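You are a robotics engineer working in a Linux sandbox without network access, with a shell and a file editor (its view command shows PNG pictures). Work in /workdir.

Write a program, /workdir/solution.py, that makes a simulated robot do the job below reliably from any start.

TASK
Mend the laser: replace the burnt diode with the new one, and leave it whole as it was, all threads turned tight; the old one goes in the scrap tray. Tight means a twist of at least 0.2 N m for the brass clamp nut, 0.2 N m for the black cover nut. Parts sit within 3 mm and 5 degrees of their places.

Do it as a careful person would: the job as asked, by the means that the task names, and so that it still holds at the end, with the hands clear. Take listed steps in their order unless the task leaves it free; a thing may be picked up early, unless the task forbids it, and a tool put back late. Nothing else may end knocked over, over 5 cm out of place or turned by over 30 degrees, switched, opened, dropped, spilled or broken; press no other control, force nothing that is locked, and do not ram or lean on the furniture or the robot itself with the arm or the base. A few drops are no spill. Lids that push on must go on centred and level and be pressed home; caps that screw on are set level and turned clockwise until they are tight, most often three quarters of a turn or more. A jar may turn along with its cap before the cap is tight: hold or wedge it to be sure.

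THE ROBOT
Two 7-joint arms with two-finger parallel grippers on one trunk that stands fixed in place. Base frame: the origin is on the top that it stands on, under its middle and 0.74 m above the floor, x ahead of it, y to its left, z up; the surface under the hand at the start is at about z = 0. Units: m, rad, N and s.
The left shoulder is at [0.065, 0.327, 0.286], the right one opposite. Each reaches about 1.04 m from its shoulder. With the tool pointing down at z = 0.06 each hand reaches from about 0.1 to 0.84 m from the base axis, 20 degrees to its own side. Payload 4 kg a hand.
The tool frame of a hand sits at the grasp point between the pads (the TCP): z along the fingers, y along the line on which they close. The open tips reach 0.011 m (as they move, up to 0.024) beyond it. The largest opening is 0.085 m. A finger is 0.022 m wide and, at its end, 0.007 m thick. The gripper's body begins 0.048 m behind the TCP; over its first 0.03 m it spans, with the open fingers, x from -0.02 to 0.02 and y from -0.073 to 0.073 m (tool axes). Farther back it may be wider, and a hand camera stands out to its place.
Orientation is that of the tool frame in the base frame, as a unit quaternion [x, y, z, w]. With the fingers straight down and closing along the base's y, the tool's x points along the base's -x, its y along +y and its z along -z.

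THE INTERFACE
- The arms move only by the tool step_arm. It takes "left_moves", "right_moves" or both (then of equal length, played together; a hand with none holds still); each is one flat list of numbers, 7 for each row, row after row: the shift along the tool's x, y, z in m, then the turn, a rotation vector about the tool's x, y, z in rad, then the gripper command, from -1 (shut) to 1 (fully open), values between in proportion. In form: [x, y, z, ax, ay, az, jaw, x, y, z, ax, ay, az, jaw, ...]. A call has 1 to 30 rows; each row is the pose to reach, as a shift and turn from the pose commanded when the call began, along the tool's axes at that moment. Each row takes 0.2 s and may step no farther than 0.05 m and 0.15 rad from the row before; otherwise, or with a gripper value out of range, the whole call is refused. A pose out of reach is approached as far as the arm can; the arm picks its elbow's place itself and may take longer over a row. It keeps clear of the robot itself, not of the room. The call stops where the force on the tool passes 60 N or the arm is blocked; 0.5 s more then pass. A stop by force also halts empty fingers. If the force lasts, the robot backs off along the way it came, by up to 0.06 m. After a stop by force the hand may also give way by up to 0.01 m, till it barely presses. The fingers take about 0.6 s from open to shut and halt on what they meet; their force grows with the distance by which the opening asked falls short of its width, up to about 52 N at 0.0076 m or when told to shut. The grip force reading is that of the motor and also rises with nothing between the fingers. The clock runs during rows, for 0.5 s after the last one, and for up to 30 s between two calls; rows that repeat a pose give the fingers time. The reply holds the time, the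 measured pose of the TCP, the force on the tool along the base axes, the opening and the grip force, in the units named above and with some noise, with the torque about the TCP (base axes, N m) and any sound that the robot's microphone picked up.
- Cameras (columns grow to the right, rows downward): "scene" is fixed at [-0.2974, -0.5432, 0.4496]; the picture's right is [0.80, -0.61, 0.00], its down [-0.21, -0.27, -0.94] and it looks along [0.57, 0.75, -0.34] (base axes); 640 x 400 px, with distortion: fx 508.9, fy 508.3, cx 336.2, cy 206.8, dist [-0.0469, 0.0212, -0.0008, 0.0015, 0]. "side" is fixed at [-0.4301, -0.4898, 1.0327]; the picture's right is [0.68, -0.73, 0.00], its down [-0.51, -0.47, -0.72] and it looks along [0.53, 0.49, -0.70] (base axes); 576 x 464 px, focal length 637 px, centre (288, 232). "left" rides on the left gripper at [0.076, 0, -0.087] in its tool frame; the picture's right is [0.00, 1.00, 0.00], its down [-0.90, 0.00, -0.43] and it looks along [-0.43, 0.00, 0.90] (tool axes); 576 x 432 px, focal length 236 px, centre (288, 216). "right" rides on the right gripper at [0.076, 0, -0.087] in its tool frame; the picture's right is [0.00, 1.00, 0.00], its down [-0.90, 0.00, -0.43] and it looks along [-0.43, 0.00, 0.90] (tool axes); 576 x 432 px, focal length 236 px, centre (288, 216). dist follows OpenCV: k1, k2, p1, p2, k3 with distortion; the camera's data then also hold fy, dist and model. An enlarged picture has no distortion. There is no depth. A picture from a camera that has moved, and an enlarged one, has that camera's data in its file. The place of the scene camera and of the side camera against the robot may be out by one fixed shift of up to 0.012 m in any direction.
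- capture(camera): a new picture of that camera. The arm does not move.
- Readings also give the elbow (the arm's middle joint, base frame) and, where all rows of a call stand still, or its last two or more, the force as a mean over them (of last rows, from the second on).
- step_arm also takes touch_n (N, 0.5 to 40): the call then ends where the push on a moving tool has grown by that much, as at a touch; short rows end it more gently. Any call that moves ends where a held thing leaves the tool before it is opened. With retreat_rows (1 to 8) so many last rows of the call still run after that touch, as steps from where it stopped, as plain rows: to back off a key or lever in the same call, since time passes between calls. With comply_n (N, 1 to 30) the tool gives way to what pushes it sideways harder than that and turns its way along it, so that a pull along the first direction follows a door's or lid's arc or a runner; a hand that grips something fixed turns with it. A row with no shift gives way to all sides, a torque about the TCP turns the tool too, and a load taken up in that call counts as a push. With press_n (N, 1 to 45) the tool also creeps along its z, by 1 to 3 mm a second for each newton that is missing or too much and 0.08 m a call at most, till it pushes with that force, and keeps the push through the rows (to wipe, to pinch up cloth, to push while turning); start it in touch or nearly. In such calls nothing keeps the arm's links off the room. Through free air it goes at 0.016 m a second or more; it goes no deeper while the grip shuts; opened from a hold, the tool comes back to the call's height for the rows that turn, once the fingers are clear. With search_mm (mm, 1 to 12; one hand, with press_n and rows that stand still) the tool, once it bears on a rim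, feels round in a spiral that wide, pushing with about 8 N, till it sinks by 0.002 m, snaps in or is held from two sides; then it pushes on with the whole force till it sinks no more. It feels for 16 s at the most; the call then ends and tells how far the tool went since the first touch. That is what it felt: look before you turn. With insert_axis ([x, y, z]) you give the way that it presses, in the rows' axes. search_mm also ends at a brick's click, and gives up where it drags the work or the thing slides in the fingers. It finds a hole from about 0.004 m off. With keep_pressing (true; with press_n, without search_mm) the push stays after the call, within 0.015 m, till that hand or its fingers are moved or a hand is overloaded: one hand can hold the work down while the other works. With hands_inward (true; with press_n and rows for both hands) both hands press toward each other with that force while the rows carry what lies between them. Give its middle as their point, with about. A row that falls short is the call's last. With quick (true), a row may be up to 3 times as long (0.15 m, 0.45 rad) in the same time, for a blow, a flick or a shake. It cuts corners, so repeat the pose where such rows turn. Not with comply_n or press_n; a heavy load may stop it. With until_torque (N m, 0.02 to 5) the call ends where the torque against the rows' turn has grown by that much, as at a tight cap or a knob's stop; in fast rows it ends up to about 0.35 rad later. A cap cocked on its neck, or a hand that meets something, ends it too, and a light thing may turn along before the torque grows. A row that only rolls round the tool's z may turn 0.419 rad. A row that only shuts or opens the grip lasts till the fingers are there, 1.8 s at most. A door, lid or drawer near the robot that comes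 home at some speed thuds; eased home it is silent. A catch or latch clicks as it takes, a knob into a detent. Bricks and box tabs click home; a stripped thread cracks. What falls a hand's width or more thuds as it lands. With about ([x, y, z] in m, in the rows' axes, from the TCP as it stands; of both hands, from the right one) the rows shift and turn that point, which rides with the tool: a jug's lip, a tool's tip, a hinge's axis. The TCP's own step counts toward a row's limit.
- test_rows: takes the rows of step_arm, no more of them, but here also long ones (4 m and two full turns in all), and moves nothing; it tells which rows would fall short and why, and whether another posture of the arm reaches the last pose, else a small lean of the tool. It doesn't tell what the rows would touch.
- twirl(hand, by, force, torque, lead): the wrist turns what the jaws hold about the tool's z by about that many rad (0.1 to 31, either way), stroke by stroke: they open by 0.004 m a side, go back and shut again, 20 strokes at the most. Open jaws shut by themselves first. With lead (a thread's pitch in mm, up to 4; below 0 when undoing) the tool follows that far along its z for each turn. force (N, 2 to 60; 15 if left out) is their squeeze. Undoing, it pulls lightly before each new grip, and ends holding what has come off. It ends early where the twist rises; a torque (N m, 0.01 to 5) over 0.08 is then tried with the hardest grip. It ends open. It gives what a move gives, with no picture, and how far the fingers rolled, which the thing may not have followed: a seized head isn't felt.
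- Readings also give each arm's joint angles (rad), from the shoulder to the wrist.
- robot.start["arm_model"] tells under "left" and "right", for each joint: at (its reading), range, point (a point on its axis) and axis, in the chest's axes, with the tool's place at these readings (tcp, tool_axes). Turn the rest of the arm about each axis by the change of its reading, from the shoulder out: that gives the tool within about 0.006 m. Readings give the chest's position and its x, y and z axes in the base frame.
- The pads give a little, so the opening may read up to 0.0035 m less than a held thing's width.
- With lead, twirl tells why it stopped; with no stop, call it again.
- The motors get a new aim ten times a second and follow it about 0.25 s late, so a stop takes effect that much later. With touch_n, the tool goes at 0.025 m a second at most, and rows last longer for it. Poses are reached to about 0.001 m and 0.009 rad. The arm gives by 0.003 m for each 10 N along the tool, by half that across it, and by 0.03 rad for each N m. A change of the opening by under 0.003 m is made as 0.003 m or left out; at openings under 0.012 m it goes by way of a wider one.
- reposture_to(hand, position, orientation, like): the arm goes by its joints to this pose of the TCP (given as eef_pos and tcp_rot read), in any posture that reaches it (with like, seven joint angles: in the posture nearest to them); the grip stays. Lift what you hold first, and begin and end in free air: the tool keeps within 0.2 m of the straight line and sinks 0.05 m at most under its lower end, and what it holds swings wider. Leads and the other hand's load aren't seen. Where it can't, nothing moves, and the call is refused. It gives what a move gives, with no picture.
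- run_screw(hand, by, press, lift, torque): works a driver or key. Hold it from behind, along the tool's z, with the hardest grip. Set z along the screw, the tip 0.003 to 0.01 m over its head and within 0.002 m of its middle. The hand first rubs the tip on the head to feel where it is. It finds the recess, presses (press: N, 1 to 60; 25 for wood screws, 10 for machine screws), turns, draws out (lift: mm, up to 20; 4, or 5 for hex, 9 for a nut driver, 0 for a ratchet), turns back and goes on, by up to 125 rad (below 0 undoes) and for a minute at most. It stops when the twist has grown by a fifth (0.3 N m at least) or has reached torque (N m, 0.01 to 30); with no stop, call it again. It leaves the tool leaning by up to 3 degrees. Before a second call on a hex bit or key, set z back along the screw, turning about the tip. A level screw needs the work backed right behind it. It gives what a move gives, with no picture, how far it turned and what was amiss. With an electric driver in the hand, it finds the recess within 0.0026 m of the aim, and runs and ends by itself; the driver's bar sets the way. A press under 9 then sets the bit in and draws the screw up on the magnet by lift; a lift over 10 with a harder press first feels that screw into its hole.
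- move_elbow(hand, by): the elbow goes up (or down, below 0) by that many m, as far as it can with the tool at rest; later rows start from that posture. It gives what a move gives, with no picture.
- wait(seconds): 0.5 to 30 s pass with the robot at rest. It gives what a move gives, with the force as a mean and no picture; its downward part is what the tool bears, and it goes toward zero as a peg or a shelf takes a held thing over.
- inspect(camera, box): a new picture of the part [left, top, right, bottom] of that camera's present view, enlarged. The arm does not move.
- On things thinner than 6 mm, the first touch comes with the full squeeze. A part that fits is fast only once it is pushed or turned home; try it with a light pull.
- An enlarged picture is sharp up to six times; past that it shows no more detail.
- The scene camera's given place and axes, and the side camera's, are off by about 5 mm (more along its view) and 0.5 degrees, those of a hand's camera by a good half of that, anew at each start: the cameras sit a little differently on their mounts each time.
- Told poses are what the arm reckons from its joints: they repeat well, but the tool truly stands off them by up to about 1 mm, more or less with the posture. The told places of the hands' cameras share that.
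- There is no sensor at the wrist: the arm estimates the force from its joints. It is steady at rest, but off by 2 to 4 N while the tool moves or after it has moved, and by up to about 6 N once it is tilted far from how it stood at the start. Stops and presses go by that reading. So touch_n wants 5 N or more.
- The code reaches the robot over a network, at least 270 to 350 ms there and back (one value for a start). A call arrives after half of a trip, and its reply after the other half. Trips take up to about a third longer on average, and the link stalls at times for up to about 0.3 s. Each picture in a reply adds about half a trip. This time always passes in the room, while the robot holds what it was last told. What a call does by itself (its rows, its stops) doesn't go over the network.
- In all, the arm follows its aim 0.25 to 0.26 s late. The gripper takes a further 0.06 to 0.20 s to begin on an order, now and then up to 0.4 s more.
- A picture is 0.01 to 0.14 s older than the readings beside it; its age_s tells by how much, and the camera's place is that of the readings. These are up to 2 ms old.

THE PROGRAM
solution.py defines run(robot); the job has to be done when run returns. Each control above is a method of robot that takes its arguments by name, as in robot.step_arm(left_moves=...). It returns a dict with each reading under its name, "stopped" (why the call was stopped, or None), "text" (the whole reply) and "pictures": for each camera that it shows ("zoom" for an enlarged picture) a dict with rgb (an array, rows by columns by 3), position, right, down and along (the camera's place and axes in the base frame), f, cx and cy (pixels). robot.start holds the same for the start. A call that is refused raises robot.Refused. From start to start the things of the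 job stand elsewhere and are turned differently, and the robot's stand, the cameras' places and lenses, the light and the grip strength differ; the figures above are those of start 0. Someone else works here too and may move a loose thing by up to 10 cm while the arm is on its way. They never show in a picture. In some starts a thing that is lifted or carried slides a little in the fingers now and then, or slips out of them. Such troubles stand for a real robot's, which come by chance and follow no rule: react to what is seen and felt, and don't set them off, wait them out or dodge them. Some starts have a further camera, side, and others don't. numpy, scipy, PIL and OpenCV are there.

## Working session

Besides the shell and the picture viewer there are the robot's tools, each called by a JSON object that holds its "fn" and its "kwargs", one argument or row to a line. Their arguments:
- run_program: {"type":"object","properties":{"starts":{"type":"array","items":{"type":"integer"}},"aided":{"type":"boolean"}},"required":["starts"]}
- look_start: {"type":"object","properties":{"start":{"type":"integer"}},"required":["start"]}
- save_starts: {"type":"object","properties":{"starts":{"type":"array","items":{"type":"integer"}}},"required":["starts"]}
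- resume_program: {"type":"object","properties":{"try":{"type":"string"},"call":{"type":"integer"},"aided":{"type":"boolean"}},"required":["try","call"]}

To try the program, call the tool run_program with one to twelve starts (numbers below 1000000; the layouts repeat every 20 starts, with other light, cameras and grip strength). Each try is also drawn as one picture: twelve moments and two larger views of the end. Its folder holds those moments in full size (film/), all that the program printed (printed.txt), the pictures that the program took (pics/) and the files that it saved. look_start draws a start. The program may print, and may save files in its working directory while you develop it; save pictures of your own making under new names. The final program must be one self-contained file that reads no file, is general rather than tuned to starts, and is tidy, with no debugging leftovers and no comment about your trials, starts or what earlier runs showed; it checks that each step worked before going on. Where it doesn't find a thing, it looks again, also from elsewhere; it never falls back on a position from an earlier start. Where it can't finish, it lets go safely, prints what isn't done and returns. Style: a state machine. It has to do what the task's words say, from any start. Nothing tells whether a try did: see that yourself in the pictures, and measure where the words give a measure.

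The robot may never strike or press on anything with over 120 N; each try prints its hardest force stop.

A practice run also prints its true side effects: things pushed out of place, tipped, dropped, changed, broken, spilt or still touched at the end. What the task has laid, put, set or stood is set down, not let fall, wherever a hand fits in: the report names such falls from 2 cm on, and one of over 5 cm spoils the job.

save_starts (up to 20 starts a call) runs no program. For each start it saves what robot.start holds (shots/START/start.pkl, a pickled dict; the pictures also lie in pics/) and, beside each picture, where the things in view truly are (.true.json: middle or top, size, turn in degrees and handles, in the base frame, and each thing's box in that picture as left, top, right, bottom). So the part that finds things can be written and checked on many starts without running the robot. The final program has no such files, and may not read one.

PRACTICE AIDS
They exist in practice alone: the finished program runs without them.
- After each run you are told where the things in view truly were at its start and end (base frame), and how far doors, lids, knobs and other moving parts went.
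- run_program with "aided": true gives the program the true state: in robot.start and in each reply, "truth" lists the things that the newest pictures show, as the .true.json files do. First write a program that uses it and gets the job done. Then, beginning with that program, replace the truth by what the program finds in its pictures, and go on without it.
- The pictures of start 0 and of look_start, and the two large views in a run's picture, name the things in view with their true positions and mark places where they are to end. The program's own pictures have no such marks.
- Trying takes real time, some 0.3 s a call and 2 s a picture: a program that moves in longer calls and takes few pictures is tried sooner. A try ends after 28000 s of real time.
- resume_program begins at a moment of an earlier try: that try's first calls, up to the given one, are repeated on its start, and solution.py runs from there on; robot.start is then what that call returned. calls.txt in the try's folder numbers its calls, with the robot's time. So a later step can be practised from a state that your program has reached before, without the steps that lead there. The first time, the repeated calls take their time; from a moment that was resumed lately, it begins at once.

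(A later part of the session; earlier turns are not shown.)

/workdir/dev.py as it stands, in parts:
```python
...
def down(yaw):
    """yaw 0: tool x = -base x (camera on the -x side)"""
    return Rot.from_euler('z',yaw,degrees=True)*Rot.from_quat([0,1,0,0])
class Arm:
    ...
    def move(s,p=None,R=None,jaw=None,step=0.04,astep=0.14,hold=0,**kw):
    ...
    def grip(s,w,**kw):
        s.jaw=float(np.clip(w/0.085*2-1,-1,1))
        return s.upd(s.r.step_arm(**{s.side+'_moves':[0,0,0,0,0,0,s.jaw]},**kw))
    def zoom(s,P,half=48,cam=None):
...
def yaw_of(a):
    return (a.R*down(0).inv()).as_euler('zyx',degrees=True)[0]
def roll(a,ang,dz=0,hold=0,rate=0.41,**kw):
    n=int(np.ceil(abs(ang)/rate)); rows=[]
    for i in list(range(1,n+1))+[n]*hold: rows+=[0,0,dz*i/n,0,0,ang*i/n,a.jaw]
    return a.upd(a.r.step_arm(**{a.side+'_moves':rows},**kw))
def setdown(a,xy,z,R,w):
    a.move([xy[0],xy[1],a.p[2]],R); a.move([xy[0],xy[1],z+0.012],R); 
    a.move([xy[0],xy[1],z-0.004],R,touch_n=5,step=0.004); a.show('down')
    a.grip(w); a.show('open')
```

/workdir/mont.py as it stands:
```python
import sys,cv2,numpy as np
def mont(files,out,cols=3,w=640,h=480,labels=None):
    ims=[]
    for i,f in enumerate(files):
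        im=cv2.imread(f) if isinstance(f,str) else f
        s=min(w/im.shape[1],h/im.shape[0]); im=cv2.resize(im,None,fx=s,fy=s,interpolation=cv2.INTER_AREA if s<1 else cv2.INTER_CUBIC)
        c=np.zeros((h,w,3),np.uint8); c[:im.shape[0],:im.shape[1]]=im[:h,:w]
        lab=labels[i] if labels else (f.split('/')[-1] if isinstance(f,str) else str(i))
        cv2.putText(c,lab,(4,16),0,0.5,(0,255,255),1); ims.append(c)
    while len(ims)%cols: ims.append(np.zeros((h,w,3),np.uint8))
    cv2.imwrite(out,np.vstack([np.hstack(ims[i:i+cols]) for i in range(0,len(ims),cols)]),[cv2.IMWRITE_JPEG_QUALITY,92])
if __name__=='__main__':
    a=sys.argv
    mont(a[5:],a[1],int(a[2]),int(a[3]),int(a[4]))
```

View /workdir/v/a.jpg

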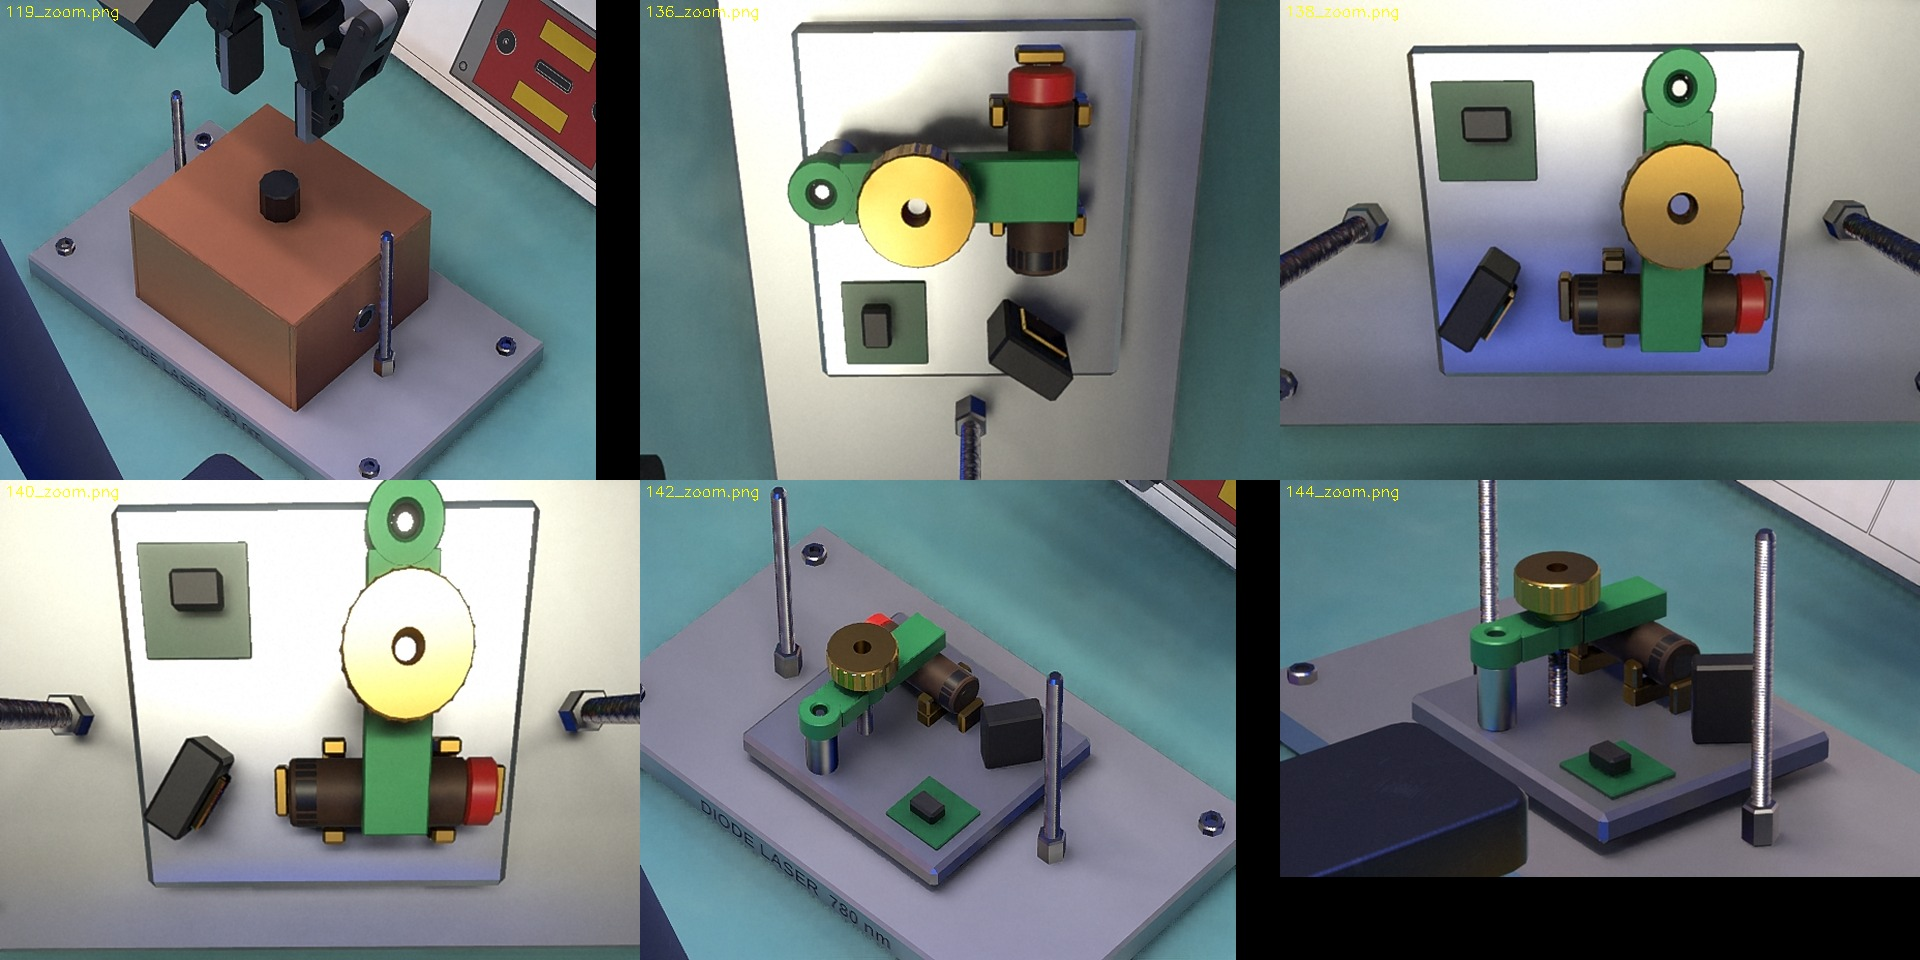

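```bash
cd /workdir; cat >> dev.py <<'EOF'
def brief(a,tag=''):
    print(tag,a.p,round(yaw_of(a),1),'w',a.w,'F',a.f,'T',a.t,'q7',a.q[6],(a.o['stopped'] or '')[:60])
EOF
cat > solution.py <<'EOF'
import sys,time; sys.path.insert(0,'/workdir')
from dev import *
def run(robot):
    a=Arm(robot,'right')
    N=[0.199,0.136]
    a.move(N+[0.15],down(-90)); a.grip(0.035); a.move(N+[0.15],down(-200))
    a.move(N+[0.15],down(-270)); a.move(N+[0.12],down(-270));
    a.move(N+[0.089],down(-270),step=0.01); brief(a)
    for i in range(12):
        roll(a,-0.2,rate=0.1,until_torque=0.3); brief(a,i)
        if i==6: a.zoom([0.2,0.15,0.09],60,'side'); a.zoom([0.2,0.15,0.09],60,'scene')
    a.move(N+[0.089],down(-160))
    tot=0
    for i in range(10):
        a.grip(0)
        ang=-4.5
        roll(a,ang,ang/2/np.pi*0.001); tot+=ang
        z=a.p[2]
        roll(a,0.001,-0.003); brief(a,f'pull {tot}')
        if a.p[2]-z>0.002: break
        roll(a,0.001,0.003)
        a.grip(0.034)
        roll(a,4.5)
    a.move(a.p+[0,0,0.07],step=0.01); a.zoom(a.p+[0,0,-0.015])
    a.move(N+[0.16],down(0))
    setdown(a,[0.36,-0.25],0.022,down(0),0.04)
    a.move([0.36,-0.25,0.2]); a.move([0.22,0.136,0.15],down(0),jaw=1); a.zoom([0.205,0.136,0.05],70)
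    a.move([0.21,0.136,0.15],down(-90)); a.zoom([0.205,0.136,0.05],70)
    a.zoom([0.21,0.13,0.05],53,'scene')
EOF
```

```text
(no output)
```

{"fn": "resume_program", "kwargs": {
  "try": "runs/008_start0",
  "call": 122,
  "aided": true
}}

```text
start 0: the program ran to its end; ended at 562 s after 58 calls; force stops 1, the hardest at 60 N; side effects: none; picture: runs/009_start0/film.png
truly, at the start (base frame, m): diode middle [0.314, -0.091, 0.008], turned -100.0 degrees; red laser cover middle [0.21, 0.12, 0.07], turned -90.0 degrees; black cover nut middle [0.21, 0.188, 0.11], turned -90.0 degrees; black cover nut middle [0.21, 0.052, 0.11], turned -90.0 degrees; scrap tray top [0.14, -0.095, 0.004], turned 117.0 degrees; laser leaflet middle [0.481, 0.195, 0.133], turned -95.0 degrees; diode keeper middle [0.346, -0.158, 0.01], turned -57.0 degrees; scrap tray middle [0.14, -0.095, 0.013], turned -63.0 degrees
truly, at the end (base frame, m): diode middle [0.314, -0.091, 0.008], turned -100.0 degrees; copper heat shield middle [0.192, 0.128, 0.068], turned -92.0 degrees; red laser cover middle [0.501, -0.251, 0.056], turned -90.0 degrees; black cover nut middle [0.36, -0.3, 0.008], turned 30.0 degrees; scrap tray top [0.14, -0.095, 0.004], turned 117.0 degrees; laser leaflet middle [0.481, 0.195, 0.133], turned -95.0 degrees; scrap tray middle [0.14, -0.095, 0.013], turned -63.0 degrees; diode keeper middle [0.346, -0.158, 0.01], turned -57.0 degrees
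 [0.1956 0.1399 0.0976] 90.2 w 0.038 F [-4.1  0.2 16.8] T [-0.04  0.17 -0.03] q7 -2.553 
0 [0.1968 0.1409 0.0968] 101.6 w 0.0365 F [ 0.9 -1.8  5.8] T [ 0.13 -0.05  0.09] q7 -2.386 stopped in row 2 (right hand): the held thing left the tool;
1 [0.1971 0.1413 0.0992] 113.3 w 0.0345 F [-0.9  0.4  7.9] T [-0.07 -0.1   0.01] q7 -2.218 
2 [0.1967 0.1419 0.0992] 124.3 w 0.0348 F [-0.7  0.8  8.4] T [ 0.02 -0.1  -0.09] q7 -2.061 
3 [0.1964 0.1421 0.0993] 135.9 w 0.0348 F [-1.1  0.8  6.5] T [-0.03 -0.16 -0.07] q7 -1.902 
4 [0.1965 0.1418 0.0991] 147.3 w 0.0348 F [0.1 0.4 8.6] T [-0.13 -0.04  0.  ] q7 -1.738 
5 [0.1965 0.1418 0.0991] 158.7 w 0.0348 F [-0.2 -0.1  8.3] T [ 0.    0.01 -0.2 ] q7 -1.578 
6 [0.1941 0.1414 0.0992] 170.0 w 0.0348 F [-3.4 -0.7  9. ] T [-0.13  0.02 -0.09] q7 -1.428 
7 [0.1914 0.1405 0.0994] -178.5 w 0.0348 F [-6.5 -0.9  8.5] T [-0.08  0.1  -0.1 ] q7 -1.265 
8 [0.1884 0.1408 0.1007] -167.3 w 0.0339 F [-0.8  1.5  1.8] T [ 0.11  0.03 -0.01] q7 -1.114 stopped in row 2 (right hand): the torque grew by the amount
9 [0.1853 0.1395 0.1011] -156.1 w 0.0336 F [-6.7 -1.5  3.8] T [ 0.08 -0.11 -0.26] q7 -0.962 
10 [0.1816 0.1366 0.1016] -144.7 w 0.0336 F [-11.   -7.6   8.7] T [-0.17  0.07 -0.5 ] q7 -0.801 
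11 [0.1778 0.1333 0.1021] -135.8 w 0.0328 F [-1.7 -0.2  0.8] T [ 0.09 -0.14 -0.16] q7 -0.674 stopped in row 2 (right hand): the torque grew by the amount
pull -4.5 [0.1954 0.1397 0.1029] 97.7 w 0.0 F [-5.9  2.5 19.3] T [-0.09  0.34 -0.16] q7 2.592 
pull -9.0 [0.2065 0.1389 0.1057] 127.5 w 0.0 F [-2.5  9.1 -1.6] T [ 0.03  0.05 -0.1 ] q7 3.063 
pull -13.5 [0.2289 0.1325 0.1169] -86.7 w 0.0 F [ 4.6  1.3 -1.3] T [-0.03 -0.03 -0.07] q7 0.571 
pull -18.0 [0.225  0.1325 0.1215] -66.9 w 0.0 F [0.3 1.6 0.7] T [-0.18 -0.02 -0.22] q7 -0.026 
down t 550.2 p [ 0.3604 -0.2505  0.024 ] ypr [ 0.11  0.11 -0.11] w 0.0 gf 41.9 F [1.3 0.2 1.1] T [0.04 0.14 0.08] q [-0.562  1.347 -1.517  2.274  1.433  1.388  1.45 ] stop stopped in row 4 (right hand): the force on the tool changed by as much as was asked; the commanded pose now lies on the row's line, as far along as the tool got []
open t 551.6 p [ 0.3609 -0.2496  0.0239] ypr [ 0.11  0.11 -0.11] w 0.04 gf 0.0 F [ 1.  -0.3  0.6] T [ 0.1  -0.05  0.06] q [-0.56   1.349 -1.515  2.272  1.433  1.388  1.45 ] stop None []
```

```bash
cd /workdir; d=$(ls -d runs/* | tail -1); python3 mont.py v/a.jpg 3 640 480 $(ls $d/pics/*zoom.png | tail -6); tail -1 $d/calls.txt; head -4 $d/printed.txt | cut -c1-150
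```

```text
180 561.8 s inspect
 [0.1956 0.1399 0.0976] 90.2 w 0.038 F [-4.1  0.2 16.8] T [-0.04  0.17 -0.03] q7 -2.553 
0 [0.1968 0.1409 0.0968] 101.6 w 0.0365 F [ 0.9 -1.8  5.8] T [ 0.13 -0.05  0.09] q7 -2.386 stopped in row 2 (right hand): the held thing left the tool
1 [0.1971 0.1413 0.0992] 113.3 w 0.0345 F [-0.9  0.4  7.9] T [-0.07 -0.1   0.01] q7 -2.218 
2 [0.1967 0.1419 0.0992] 124.3 w 0.0348 F [-0.7  0.8  8.4] T [ 0.02 -0.1  -0.09] q7 -2.061 
```

View /workdir/v/a.jpg

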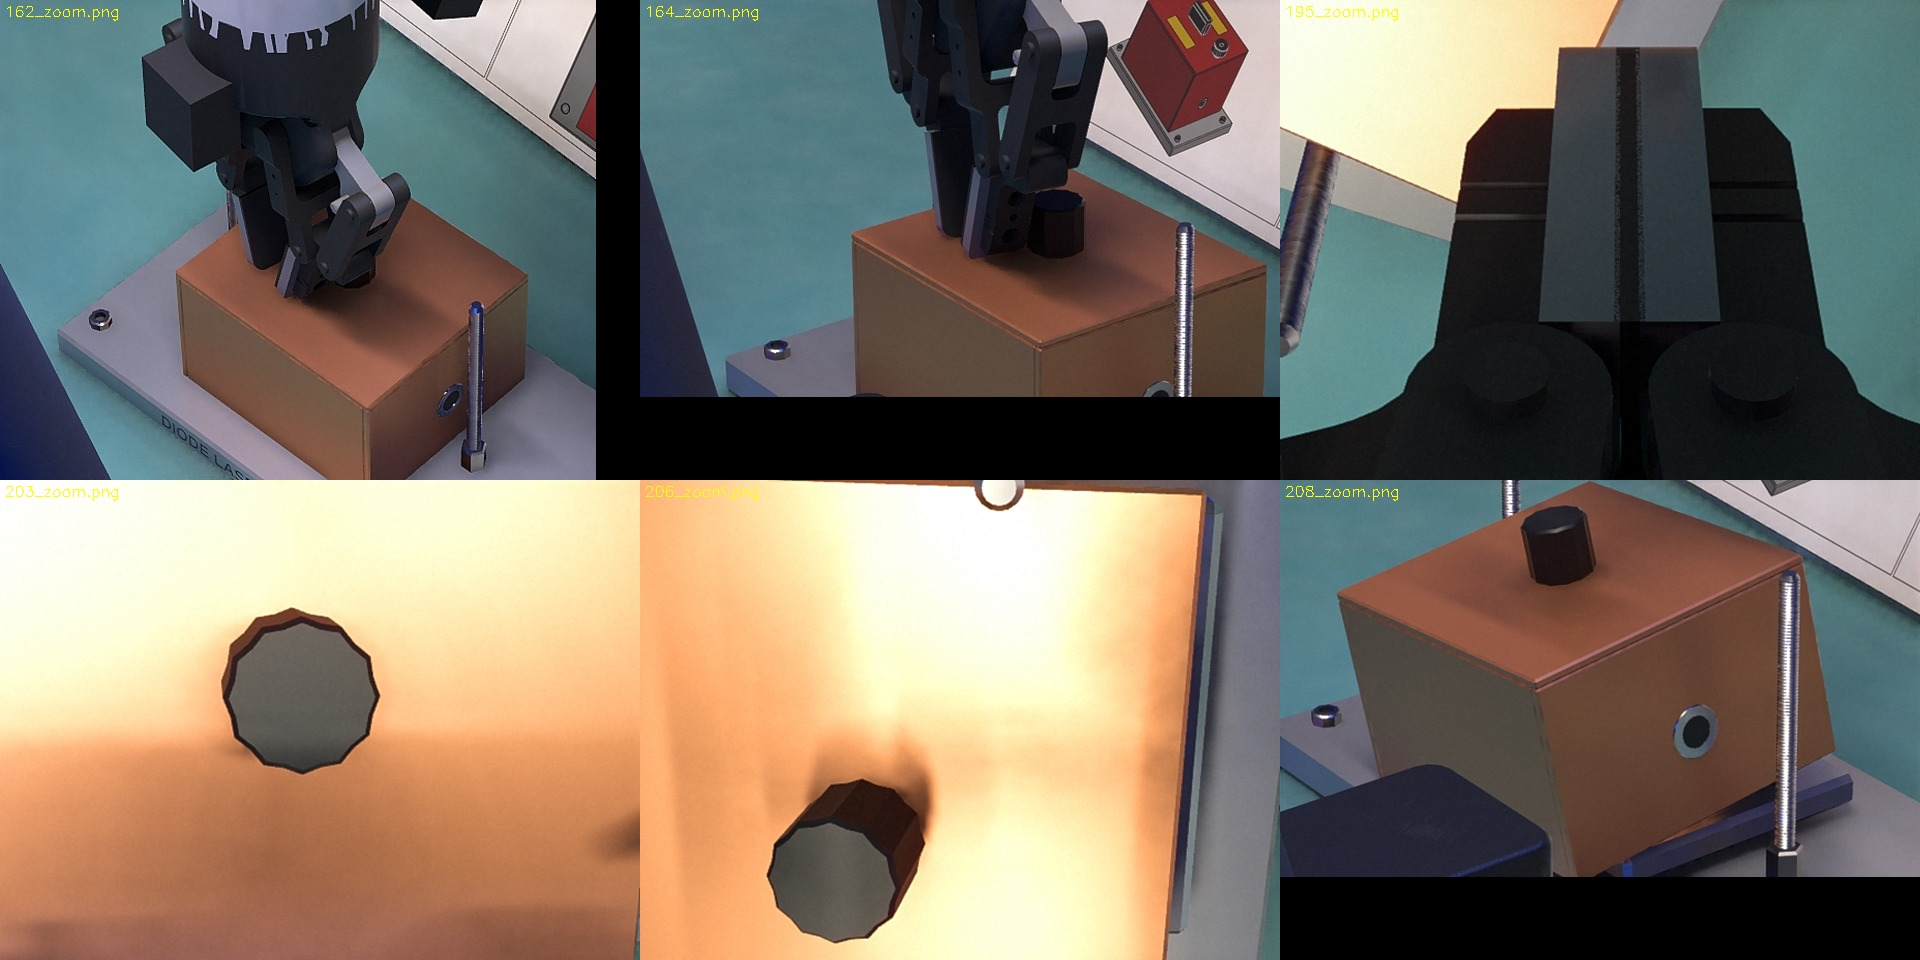

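```bash
cd /workdir; sed -n 95,126p runs/009_start0/calls.txt | tr '\n' ';'; echo; sed -n 95,126p runs/008_start0/calls.txt| tr '\n' ';'; ls runs/009_start0/pics | tr '\n' ' '; ls -la runs/009_start0 runs/009_start0/film
```

```text
95 407.3 s step_arm;96 407.7 s capture;97 408.2 s capture;98 408.7 s inspect;99 412.2 s step_arm;100 413.6 s step_arm;101 416.1 s step_arm;102 417.1 s step_arm;103 418.4 s step_arm;104 420.7 s step_arm;105 422.4 s step_arm;106 424.4 s step_arm;107 428.1 s step_arm;108 430.3 s step_arm;109 432.0 s step_arm;110 433.4 s step_arm;111 435.3 s step_arm;112 439.1 s step_arm;113 439.5 s capture;114 440.0 s inspect;115 443.5 s step_arm;116 443.8 s inspect;117 445.1 s step_arm;118 445.4 s inspect;119 445.9 s capture;120 446.5 s inspect;121 447.1 s capture;122 447.6 s inspect;123 451.2 s step_arm;124 452.7 s step_arm;125 456.5 s step_arm;126 459.1 s step_arm;
95 407.3 s step_arm;96 407.7 s capture;97 408.2 s capture;98 408.7 s inspect;99 412.2 s step_arm;100 413.6 s step_arm;101 416.1 s step_arm;102 417.1 s step_arm;103 418.4 s step_arm;104 421.1 s step_arm;105 422.7 s step_arm;106 424.8 s step_arm;107 428.4 s step_arm;108 429.9 s step_arm;109 431.5 s step_arm;110 433.8 s step_arm;111 435.6 s step_arm;112 439.5 s step_arm;113 439.8 s capture;114 440.4 s inspect;115 443.8 s step_arm;116 444.1 s inspect;117 445.4 s step_arm;118 445.8 s inspect;119 446.3 s capture;120 446.9 s inspect;121 447.4 s capture;122 447.9 s inspect;146_zoom.json 146_zoom.png 161_side.json 161_side.png 162_zoom.json 162_zoom.png 163_scene.json 163_scene.png 164_zoom.json 164_zoom.png 195_zoom.json 195_zoom.png 203_zoom.json 203_zoom.png 206_zoom.json 206_zoom.png 207_scene.json 207_scene.png 208_zoom.json 208_zoom.png runs/009_start0:
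total 1300
drwxr-xr-x  4 agent agent    4096 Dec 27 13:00 .
drwxr-xr-x 10 agent agent    4096 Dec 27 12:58 ..
-rw-r--r--  1 agent agent    3622 Jan  1  1970 calls.txt
drwxr-xr-x  2 agent agent    4096 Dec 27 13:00 film
-rw-r--r--  1 agent agent 1299924 Jan  1  1970 film.png
drwxr-xr-x  2 agent agent    4096 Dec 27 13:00 pics
-rw-r--r--  1 agent agent    2286 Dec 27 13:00 printed.txt
-rw-r--r--  1 agent agent    1160 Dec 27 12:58 solution.py

runs/009_start0/film:
total 3376
drwxr-xr-x 2 agent agent   4096 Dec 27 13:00 .
drwxr-xr-x 4 agent agent   4096 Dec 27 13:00 ..
-rw-r--r-- 1 agent agent 297917 Jan  1  1970 00_408s.png
-rw-r--r-- 1 agent agent 270429 Jan  1  1970 01_430s.png
-rw-r--r-- 1 agent agent 270429 Jan  1  1970 02_430s.png
-rw-r--r-- 1 agent agent 279222 Jan  1  1970 03_456s.png
-rw-r--r-- 1 agent agent 299898 Jan  1  1970 04_474s.png
-rw-r--r-- 1 agent agent 279063 Jan  1  1970 05_504s.png
-rw-r--r-- 1 agent agent 279063 Jan  1  1970 06_504s.png
-rw-r--r-- 1 agent agent 266487 Jan  1  1970 07_531s.png
-rw-r--r-- 1 agent agent 279791 Jan  1  1970 08_560s.png
-rw-r--r-- 1 agent agent 298670 Jan  1  1970 09_561s.png
-rw-r--r-- 1 agent agent 298670 Jan  1  1970 10_561s.png
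-rw-r--r-- 1 agent agent 298719 Jan  1  1970 11_562s.png
```

```bash
cd /workdir; python3 mont.py v/a.jpg 4 400 300 $(ls runs/009_start0/pics/*.png | head -4) $(ls runs/009_start0/film/* | tail -8)
```

```text
(no output)
```

View /workdir/v/a.jpg

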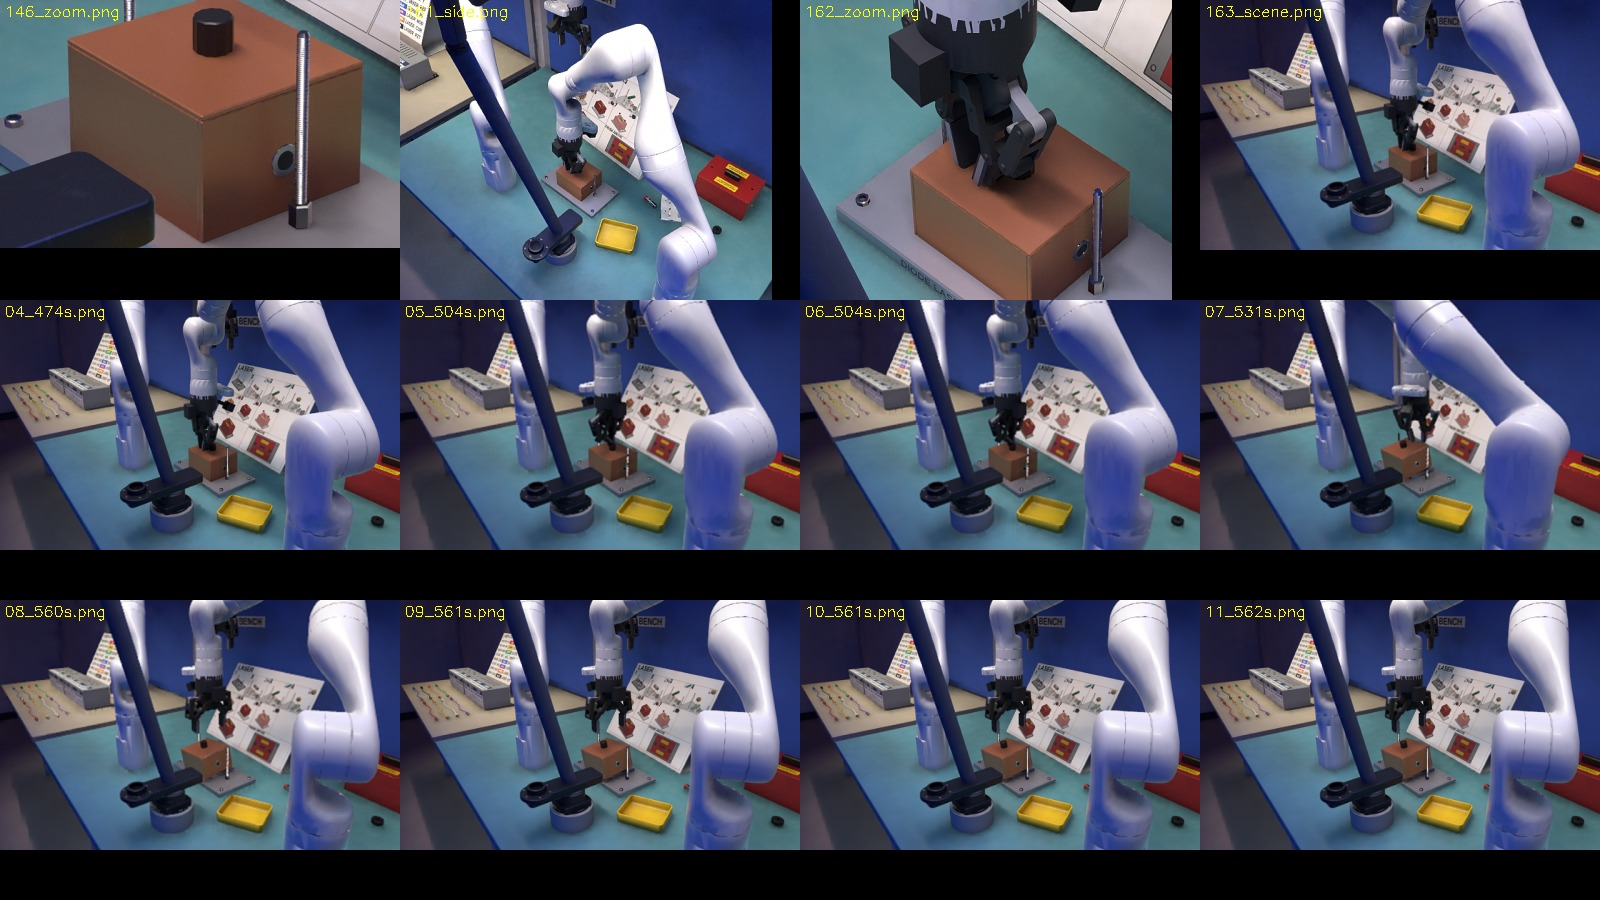

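```bash
cd /workdir; cat > solution.py <<'EOF'
import sys,time; sys.path.insert(0,'/workdir')
from dev import *
def run(robot):
    a=Arm(robot,'right')
    a.move([0.21,0.12,0.16],down(-90),jaw=-0.2)
    for i in range(3):
        a.move([0.21,0.12,0.103],down(-90),step=0.015,jaw=-0.2); 
        a.grip(0); 
        a.move([0.21,0.12,0.22],down(-90),step=0.01); brief(a,'lift')
        if a.w>0.01: break
    a.move([0.25,-0.1,0.22],down(-90));
    setdown(a,[0.43,-0.42],0.089,down(-90),0.04)
    a.move([0.43,-0.42,0.25],down(-90));
    N=[0.199,0.136]
    a.move(N+[0.15],down(-90)); a.grip(0.035); a.move(N+[0.15],down(-200))
    a.move(N+[0.15],down(-270)); a.move(N+[0.12],down(-270));
    a.move(N+[0.089],down(-270),step=0.01); brief(a)
    for i in range(11):
        roll(a,-0.2,rate=0.1,until_torque=0.3); brief(a,i)
        if i==7: a.zoom([0.2,0.15,0.09],60,'side'); a.zoom([0.2,0.15,0.09],60,'scene')
    a.move(N+[0.089],down(-160))
    tot=0
    for i in range(10):
        a.grip(0)
        ang=-4.5
        roll(a,ang,ang/2/np.pi*0.001); tot+=ang
        z=a.p[2]
        roll(a,0.001,-0.003); brief(a,f'pull {tot}')
        if a.p[2]-z>0.002: break
        roll(a,0.001,0.003)
        a.grip(0.034)
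        roll(a,4.5)
    a.move(a.p+[0,0,0.07],step=0.01); a.zoom(a.p+[0,0,-0.015])
    a.move(N+[0.16],down(0))
    setdown(a,[0.36,-0.25],0.027,down(0),0.04)
    a.move([0.36,-0.25,0.2]); a.move([0.22,0.136,0.15],down(0),jaw=1); a.zoom([0.205,0.136,0.05],70)
    a.move([0.21,0.136,0.15],down(-90)); a.zoom([0.205,0.136,0.05],70)
    a.zoom([0.21,0.13,0.05],53,'scene')
EOF
```

```text
(no output)
```

{"fn": "resume_program", "kwargs": {
  "try": "runs/007_start0",
  "call": 98,
  "aided": true
}}

```text
start 0: the program ran to its end; ended at 603 s after 97 calls; force stops 0; side effects: none; picture: runs/010_start0/film.png
truly, at the start (base frame, m): diode middle [0.314, -0.091, 0.008], turned -100.0 degrees; red laser cover middle [0.21, 0.12, 0.07], turned -90.0 degrees; black cover nut middle [0.21, 0.188, 0.11], turned -90.0 degrees; black cover nut middle [0.21, 0.052, 0.11], turned -90.0 degrees; scrap tray top [0.14, -0.095, 0.004], turned 117.0 degrees; laser leaflet middle [0.481, 0.195, 0.133], turned -95.0 degrees; diode keeper middle [0.346, -0.158, 0.01], turned -57.0 degrees; scrap tray middle [0.14, -0.095, 0.013], turned -63.0 degrees
truly, at the end (base frame, m): diode middle [0.314, -0.091, 0.008], turned -100.0 degrees; green clamp bar middle [0.202, 0.136, 0.055], turned -90.0 degrees; copper heat shield middle [0.43, -0.419, 0.042], turned -89.0 degrees; red laser cover middle [0.501, -0.251, 0.056], turned -90.0 degrees; brass clamp nut middle [0.361, -0.25, 0.008], turned -16.0 degrees; black cover nut middle [0.36, -0.3, 0.008], turned 30.0 degrees; burnt diode middle [0.228, 0.136, 0.042], turned -90.0 degrees; scrap tray top [0.14, -0.095, 0.004], turned 117.0 degrees; laser leaflet middle [0.481, 0.195, 0.133], turned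 -95.0 degrees; scrap tray middle [0.14, -0.095, 0.013], turned -63.0 degrees; diode keeper middle [0.346, -0.158, 0.01], turned -57.0 degrees
0.1363 0.0888] 90.2 w 0.0351 F [0.4 0.5 0.7] T [ 0.01 -0.05  0.04] q7 -2.548 
0 [0.1988 0.1363 0.0893] 101.3 w 0.0351 F [ 0.5  0.9 -1.3] T [-0.07 -0.18  0.04] q7 -2.391 
1 [0.1986 0.1365 0.0893] 112.7 w 0.0351 F [ 0.5  1.1 -0.3] T [ 0.07 -0.11  0.  ] q7 -2.225 
2 [0.1995 0.1361 0.0892] 124.3 w 0.0351 F [0.2 0.  0.1] T [ 0.09 -0.13  0.03] q7 -2.058 
3 [0.1994 0.1366 0.0896] 135.7 w 0.0351 F [0.3 0.1 0.6] T [ 0.14 -0.06  0.02] q7 -1.901 
4 [0.1987 0.1368 0.0896] 147.3 w 0.0351 F [ 0.9  0.8 -0.1] T [-0.02 -0.1  -0.11] q7 -1.74 
5 [0.1995 0.1364 0.089 ] 158.4 w 0.0351 F [ 0.1  0.2 -0.5] T [ 0.08 -0.02 -0.04] q7 -1.585 
6 [0.199  0.1364 0.0896] 170.1 w 0.0351 F [ 1.7  0.3 -0.2] T [-0.08  0.18 -0.08] q7 -1.422 
7 [0.199  0.1362 0.0894] -178.6 w 0.0351 F [1.1 0.5 0.7] T [0.   0.   0.02] q7 -1.267 
8 [0.199  0.1363 0.0896] -167.0 w 0.0351 F [-0.7  0.7 -0.8] T [ 0.   -0.25  0.09] q7 -1.105 
9 [0.1988 0.1365 0.0897] -155.5 w 0.0351 F [ 0.2 -0.7 -1.3] T [ 0.18 -0.11 -0.03] q7 -0.946 
10 [0.1985 0.1366 0.0896] -143.8 w 0.0351 F [ 0.3 -0.7 -1.2] T [ 0.07 -0.11 -0.16] q7 -0.782 
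pull -4.5 [0.1991 0.1355 0.0898] 97.5 w 0.0252 F [-1.4  2.8 -7.3] T [-0.06  0.   -0.03] q7 2.581 
pull -9.0 [0.1989 0.1359 0.0903] 97.3 w 0.0261 F [-0.2  2.5 -8. ] T [-0.05 -0.06  0.05] q7 2.632 
pull -13.5 [0.1987 0.1359 0.0911] 97.7 w 0.0252 F [-2.9  2.7 -7.3] T [ 0.07 -0.17  0.03] q7 2.621 
pull -18.0 [0.199  0.1362 0.092 ] 97.2 w 0.0261 F [ 0.3  0.8 -6.5] T [ 0.09 -0.03 -0.08] q7 2.628 
pull -22.5 [0.1989 0.1361 0.0927] 97.1 w 0.0255 F [-0.3  2.5 -4.8] T [-0.12  0.1   0.06] q7 2.609 
pull -27.0 [0.1989 0.1358 0.0931] 96.8 w 0.0255 F [ 1.3  1.  -8.1] T [ 0.17  0.03 -0.05] q7 2.618 
pull -31.5 [0.199  0.1361 0.0934] 96.9 w 0.0261 F [-2.7  3.  -6.4] T [ 0.11 -0.03  0.03] q7 2.616 
pull -36.0 [0.1989 0.136  0.0944] 96.9 w 0.0252 F [-1.9  1.3 -7.4] T [ 0.04 -0.08 -0.03] q7 2.634 
pull -40.5 [0.1999 0.1359 0.0981] 96.5 w 0.0261 F [ 0.1  0.3 -0.8] T [ 0.05 -0.1  -0.03] q7 2.635 
down t 589.8 p [ 0.3608 -0.2498  0.0297] ypr [ 0.34 -0.23 -0.23] w 0.0252 gf 51.5 F [ 1.4 -0.2  0.6] T [ 0.29 -0.07 -0.03] q [-0.52   1.047 -1.248  2.276  1.333  1.011  1.545] stop stopped in row 4 (right hand): the force on the tool changed by as much as was asked; the commanded pose now lies on the row's line, as far along as the tool got []
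open t 591.1 p [ 0.3609 -0.2499  0.0297] ypr [0.23 0.23 0.23] w 0.04 gf 0.1 F [ 1.5 -0.1  0.2] T [ 0.13  0.05 -0.06] q [-0.527  1.051 -1.251  2.271  1.325  1.011  1.56 ] stop None []
```

```bash
cd /workdir; d=$(ls -d runs/* | tail -1); python3 mont.py v/a.jpg 3 640 480 $(ls $d/pics/*zoom.png | tail -6); tail -1 $d/calls.txt; head -4 $d/printed.txt | cut -c1-150
```

```text
195 602.9 s inspect
lift [0.2101 0.1199 0.2207] -90.0 w 0.02 F [ 0.5  0.4 -5.2] T [ 0.05 -0.09  0.  ] q7 0.105 
down t 426.7 p [ 0.4299 -0.4192  0.0946] ypr [-90.     0.     0.16] w 0.02 gf 52.3 F [-0.2 -0.3 -3.8] T [ 0.06 -0.23 -0.04] q [-0.26   0.485 -0.026  2
open t 428.1 p [ 0.4301 -0.4192  0.0947] ypr [-90.     0.     0.16] w 0.04 gf 0.0 F [-0.1 -0.1 -0.4] T [-0.08 -0.19  0.  ] q [-0.26   0.485 -0.026  2.
 [0.1986 0.1363 0.0888] 90.2 w 0.0351 F [0.4 0.5 0.7] T [ 0.01 -0.05  0.04] q7 -2.548 
```

View /workdir/v/a.jpg

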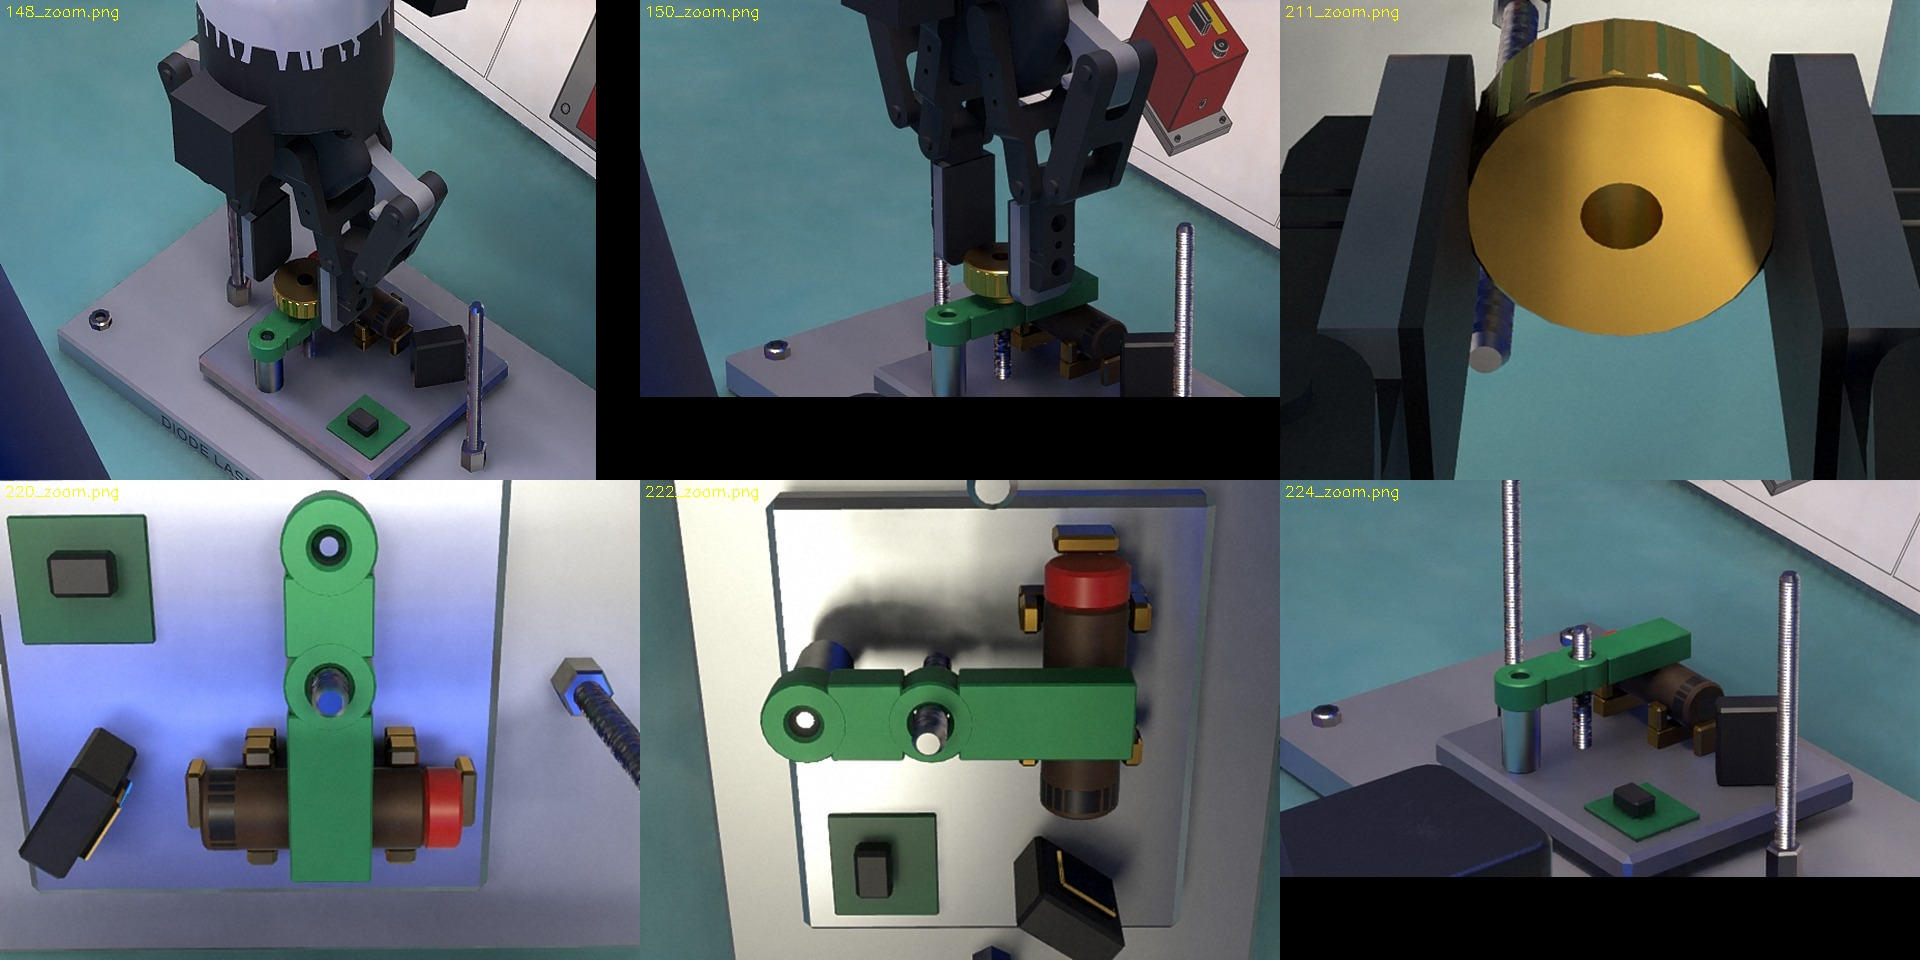

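```bash
cd /workdir; cat > solution.py <<'EOF'
import sys,time; sys.path.insert(0,'/workdir')
from dev import *
def run(robot):
    a=Arm(robot,'right')
    N=[0.2,0.136]
    a.move(N+[0.16],down(0)); a.grip(0.027); a.move(N+[0.11],down(0))
    a.move(N+[0.073],down(0),step=0.005,touch_n=8); brief(a)
    a.zoom([0.2,0.15,0.09],60,'scene')
    a.grip(0); brief(a,'grip'); a.zoom([0.2,0.136,0.055],90)
    a.move(N+[0.1],down(0),step=0.005); brief(a,'lift')
    a.move(N+[0.17],down(0)); brief(a,'lift')
    setdown(a,[0.42,-0.1],0.025,down(0),0.03)
    a.move([0.42,-0.1,0.18]); 
    D=[0.228,0.136]
    a.move(D+[0.18],down(-90)); a.zoom([0.215,0.136,0.04],60); a.grip(0.024)
    a.move(D+[0.11],down(-90));
    a.move(D+[0.06],down(-90),step=0.005,touch_n=8); brief(a,'diode')
    a.zoom([0.22,0.13,0.05],53,'scene')
    a.move(D+[a.p[2]+0.002],down(-90));
    a.grip(0); brief(a,'grip'); a.zoom([0.228,0.136,0.042],70)
    a.move(D+[0.1],down(-90),step=0.005); brief(a,'lift')
    a.move(D+[0.17],down(-90)); brief(a,'lift')
    a.move([0.24,0.17,0.16],down(-90));a.zoom([0.215,0.136,0.04],60)
    a.zoom([0.215,0.135,0.04],53,'scene'); a.zoom([0.215,0.135,0.04],48,'side')
    a.move([0.27,0.136,0.16],down(0));a.zoom([0.215,0.136,0.04],60)
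EOF
```

```text
(no output)
```

{"fn": "resume_program", "kwargs": {
  "try": "runs/010_start0",
  "call": 195,
  "aided": true
}}

```text
start 0: the program ran to its end; ended at 652 s after 35 calls; force stops 0; side effects: none; picture: runs/011_start0/film.png
truly, at the start (base frame, m): diode middle [0.314, -0.091, 0.008], turned -100.0 degrees; red laser cover middle [0.21, 0.12, 0.07], turned -90.0 degrees; black cover nut middle [0.21, 0.188, 0.11], turned -90.0 degrees; black cover nut middle [0.21, 0.052, 0.11], turned -90.0 degrees; scrap tray top [0.14, -0.095, 0.004], turned 117.0 degrees; laser leaflet middle [0.481, 0.195, 0.133], turned -95.0 degrees; diode keeper middle [0.346, -0.158, 0.01], turned -57.0 degrees; scrap tray middle [0.14, -0.095, 0.013], turned -63.0 degrees
truly, at the end (base frame, m): diode middle [0.314, -0.091, 0.008], turned -100.0 degrees; green clamp bar middle [0.422, -0.1, 0.005], turned -90.0 degrees; copper heat shield middle [0.43, -0.419, 0.042], turned -90.0 degrees; red laser cover middle [0.501, -0.251, 0.056], turned -90.0 degrees; brass clamp nut middle [0.361, -0.25, 0.008], turned -28.0 degrees; black cover nut middle [0.36, -0.3, 0.008], turned 30.0 degrees; burnt diode middle [0.227, 0.136, 0.042], turned -90.0 degrees; scrap tray top [0.14, -0.095, 0.004], turned 117.0 degrees; laser leaflet middle [0.481, 0.195, 0.133], turned -95.0 degrees; scrap tray middle [0.14, -0.095, 0.013], turned -63.0 degrees; diode keeper middle [0.346, -0.158, 0.01], turned -57.0 degrees
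 [0.2002 0.1357 0.0754] 0.0 w 0.0273 F [ 1.4 -1.6  1.1] T [ 0.12 -0.07 -0.05] q7 1.086 stopped in row 8 (right hand): the force on the tool changed
grip [0.2001 0.1357 0.0755] -0.1 w 0.0159 F [1.2 0.1 0.3] T [-0.1  -0.04 -0.01] q7 1.086 
lift [0.2002 0.1365 0.1001] -0.1 w 0.0159 F [ 1.1 -0.4 -2.2] T [ 0.11 -0.07  0.06] q7 1.122 
lift [0.1997 0.1358 0.1701] 0.0 w 0.0159 F [ 1.5  1.4 -1.7] T [-0.15 -0.05 -0.03] q7 1.199 
down t 624.9 p [ 0.42   -0.0998  0.0253] ypr [-0.11 -0.11  0.11] w 0.0159 gf 52.2 F [ 0.9 -0.6  1.3] T [ 0.16 -0.05  0.08] q [-0.082  1.054 -1.094  1.897  1.159  1.004  1.573] stop stopped in row 5 (right hand): the force on the tool changed by as much as was asked; the commanded pose now lies on the row's line, as far along as the tool got []
open t 626.2 p [ 0.4202 -0.0998  0.0253] ypr [-0.11 -0.11  0.11] w 0.0296 gf 0.1 F [ 1.1 -0.6  1. ] T [ 0.16 -0.04  0.08] q [-0.082  1.054 -1.094  1.897  1.159  1.005  1.573] stop None []
diode [0.2283 0.1362 0.0656] -90.0 w 0.0235 F [ 0.8 -0.3  2. ] T [-0.06 -0.16  0.14] q7 -0.201 stopped in row 11 (right hand): the force on the tool change
grip [0.2282 0.1375 0.0731] -90.0 w 0.0 F [ 1.   2.1 10.6] T [-0.21 -0.14 -0.01] q7 -0.19 
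lift [0.2273 0.1352 0.0791] -89.9 w 0.0 F [1.  1.3 0.9] T [-0.18  0.11  0.09] q7 -0.19 stopped in row 3 (right hand): the held thing left the tool;
lift [0.228  0.136  0.1698] -89.9 w 0.0 F [ 0.3  1.2 -0.8] T [-0.1  -0.07 -0.04] q7 -0.098
```

```bash
cd /workdir; d=$(ls -d runs/* | tail -1); python3 mont.py v/a.jpg 3 640 480 $(ls $d/pics/*zoom.png | tail -9); tail -1 $d/calls.txt
```

```text
230 651.9 s inspect
```

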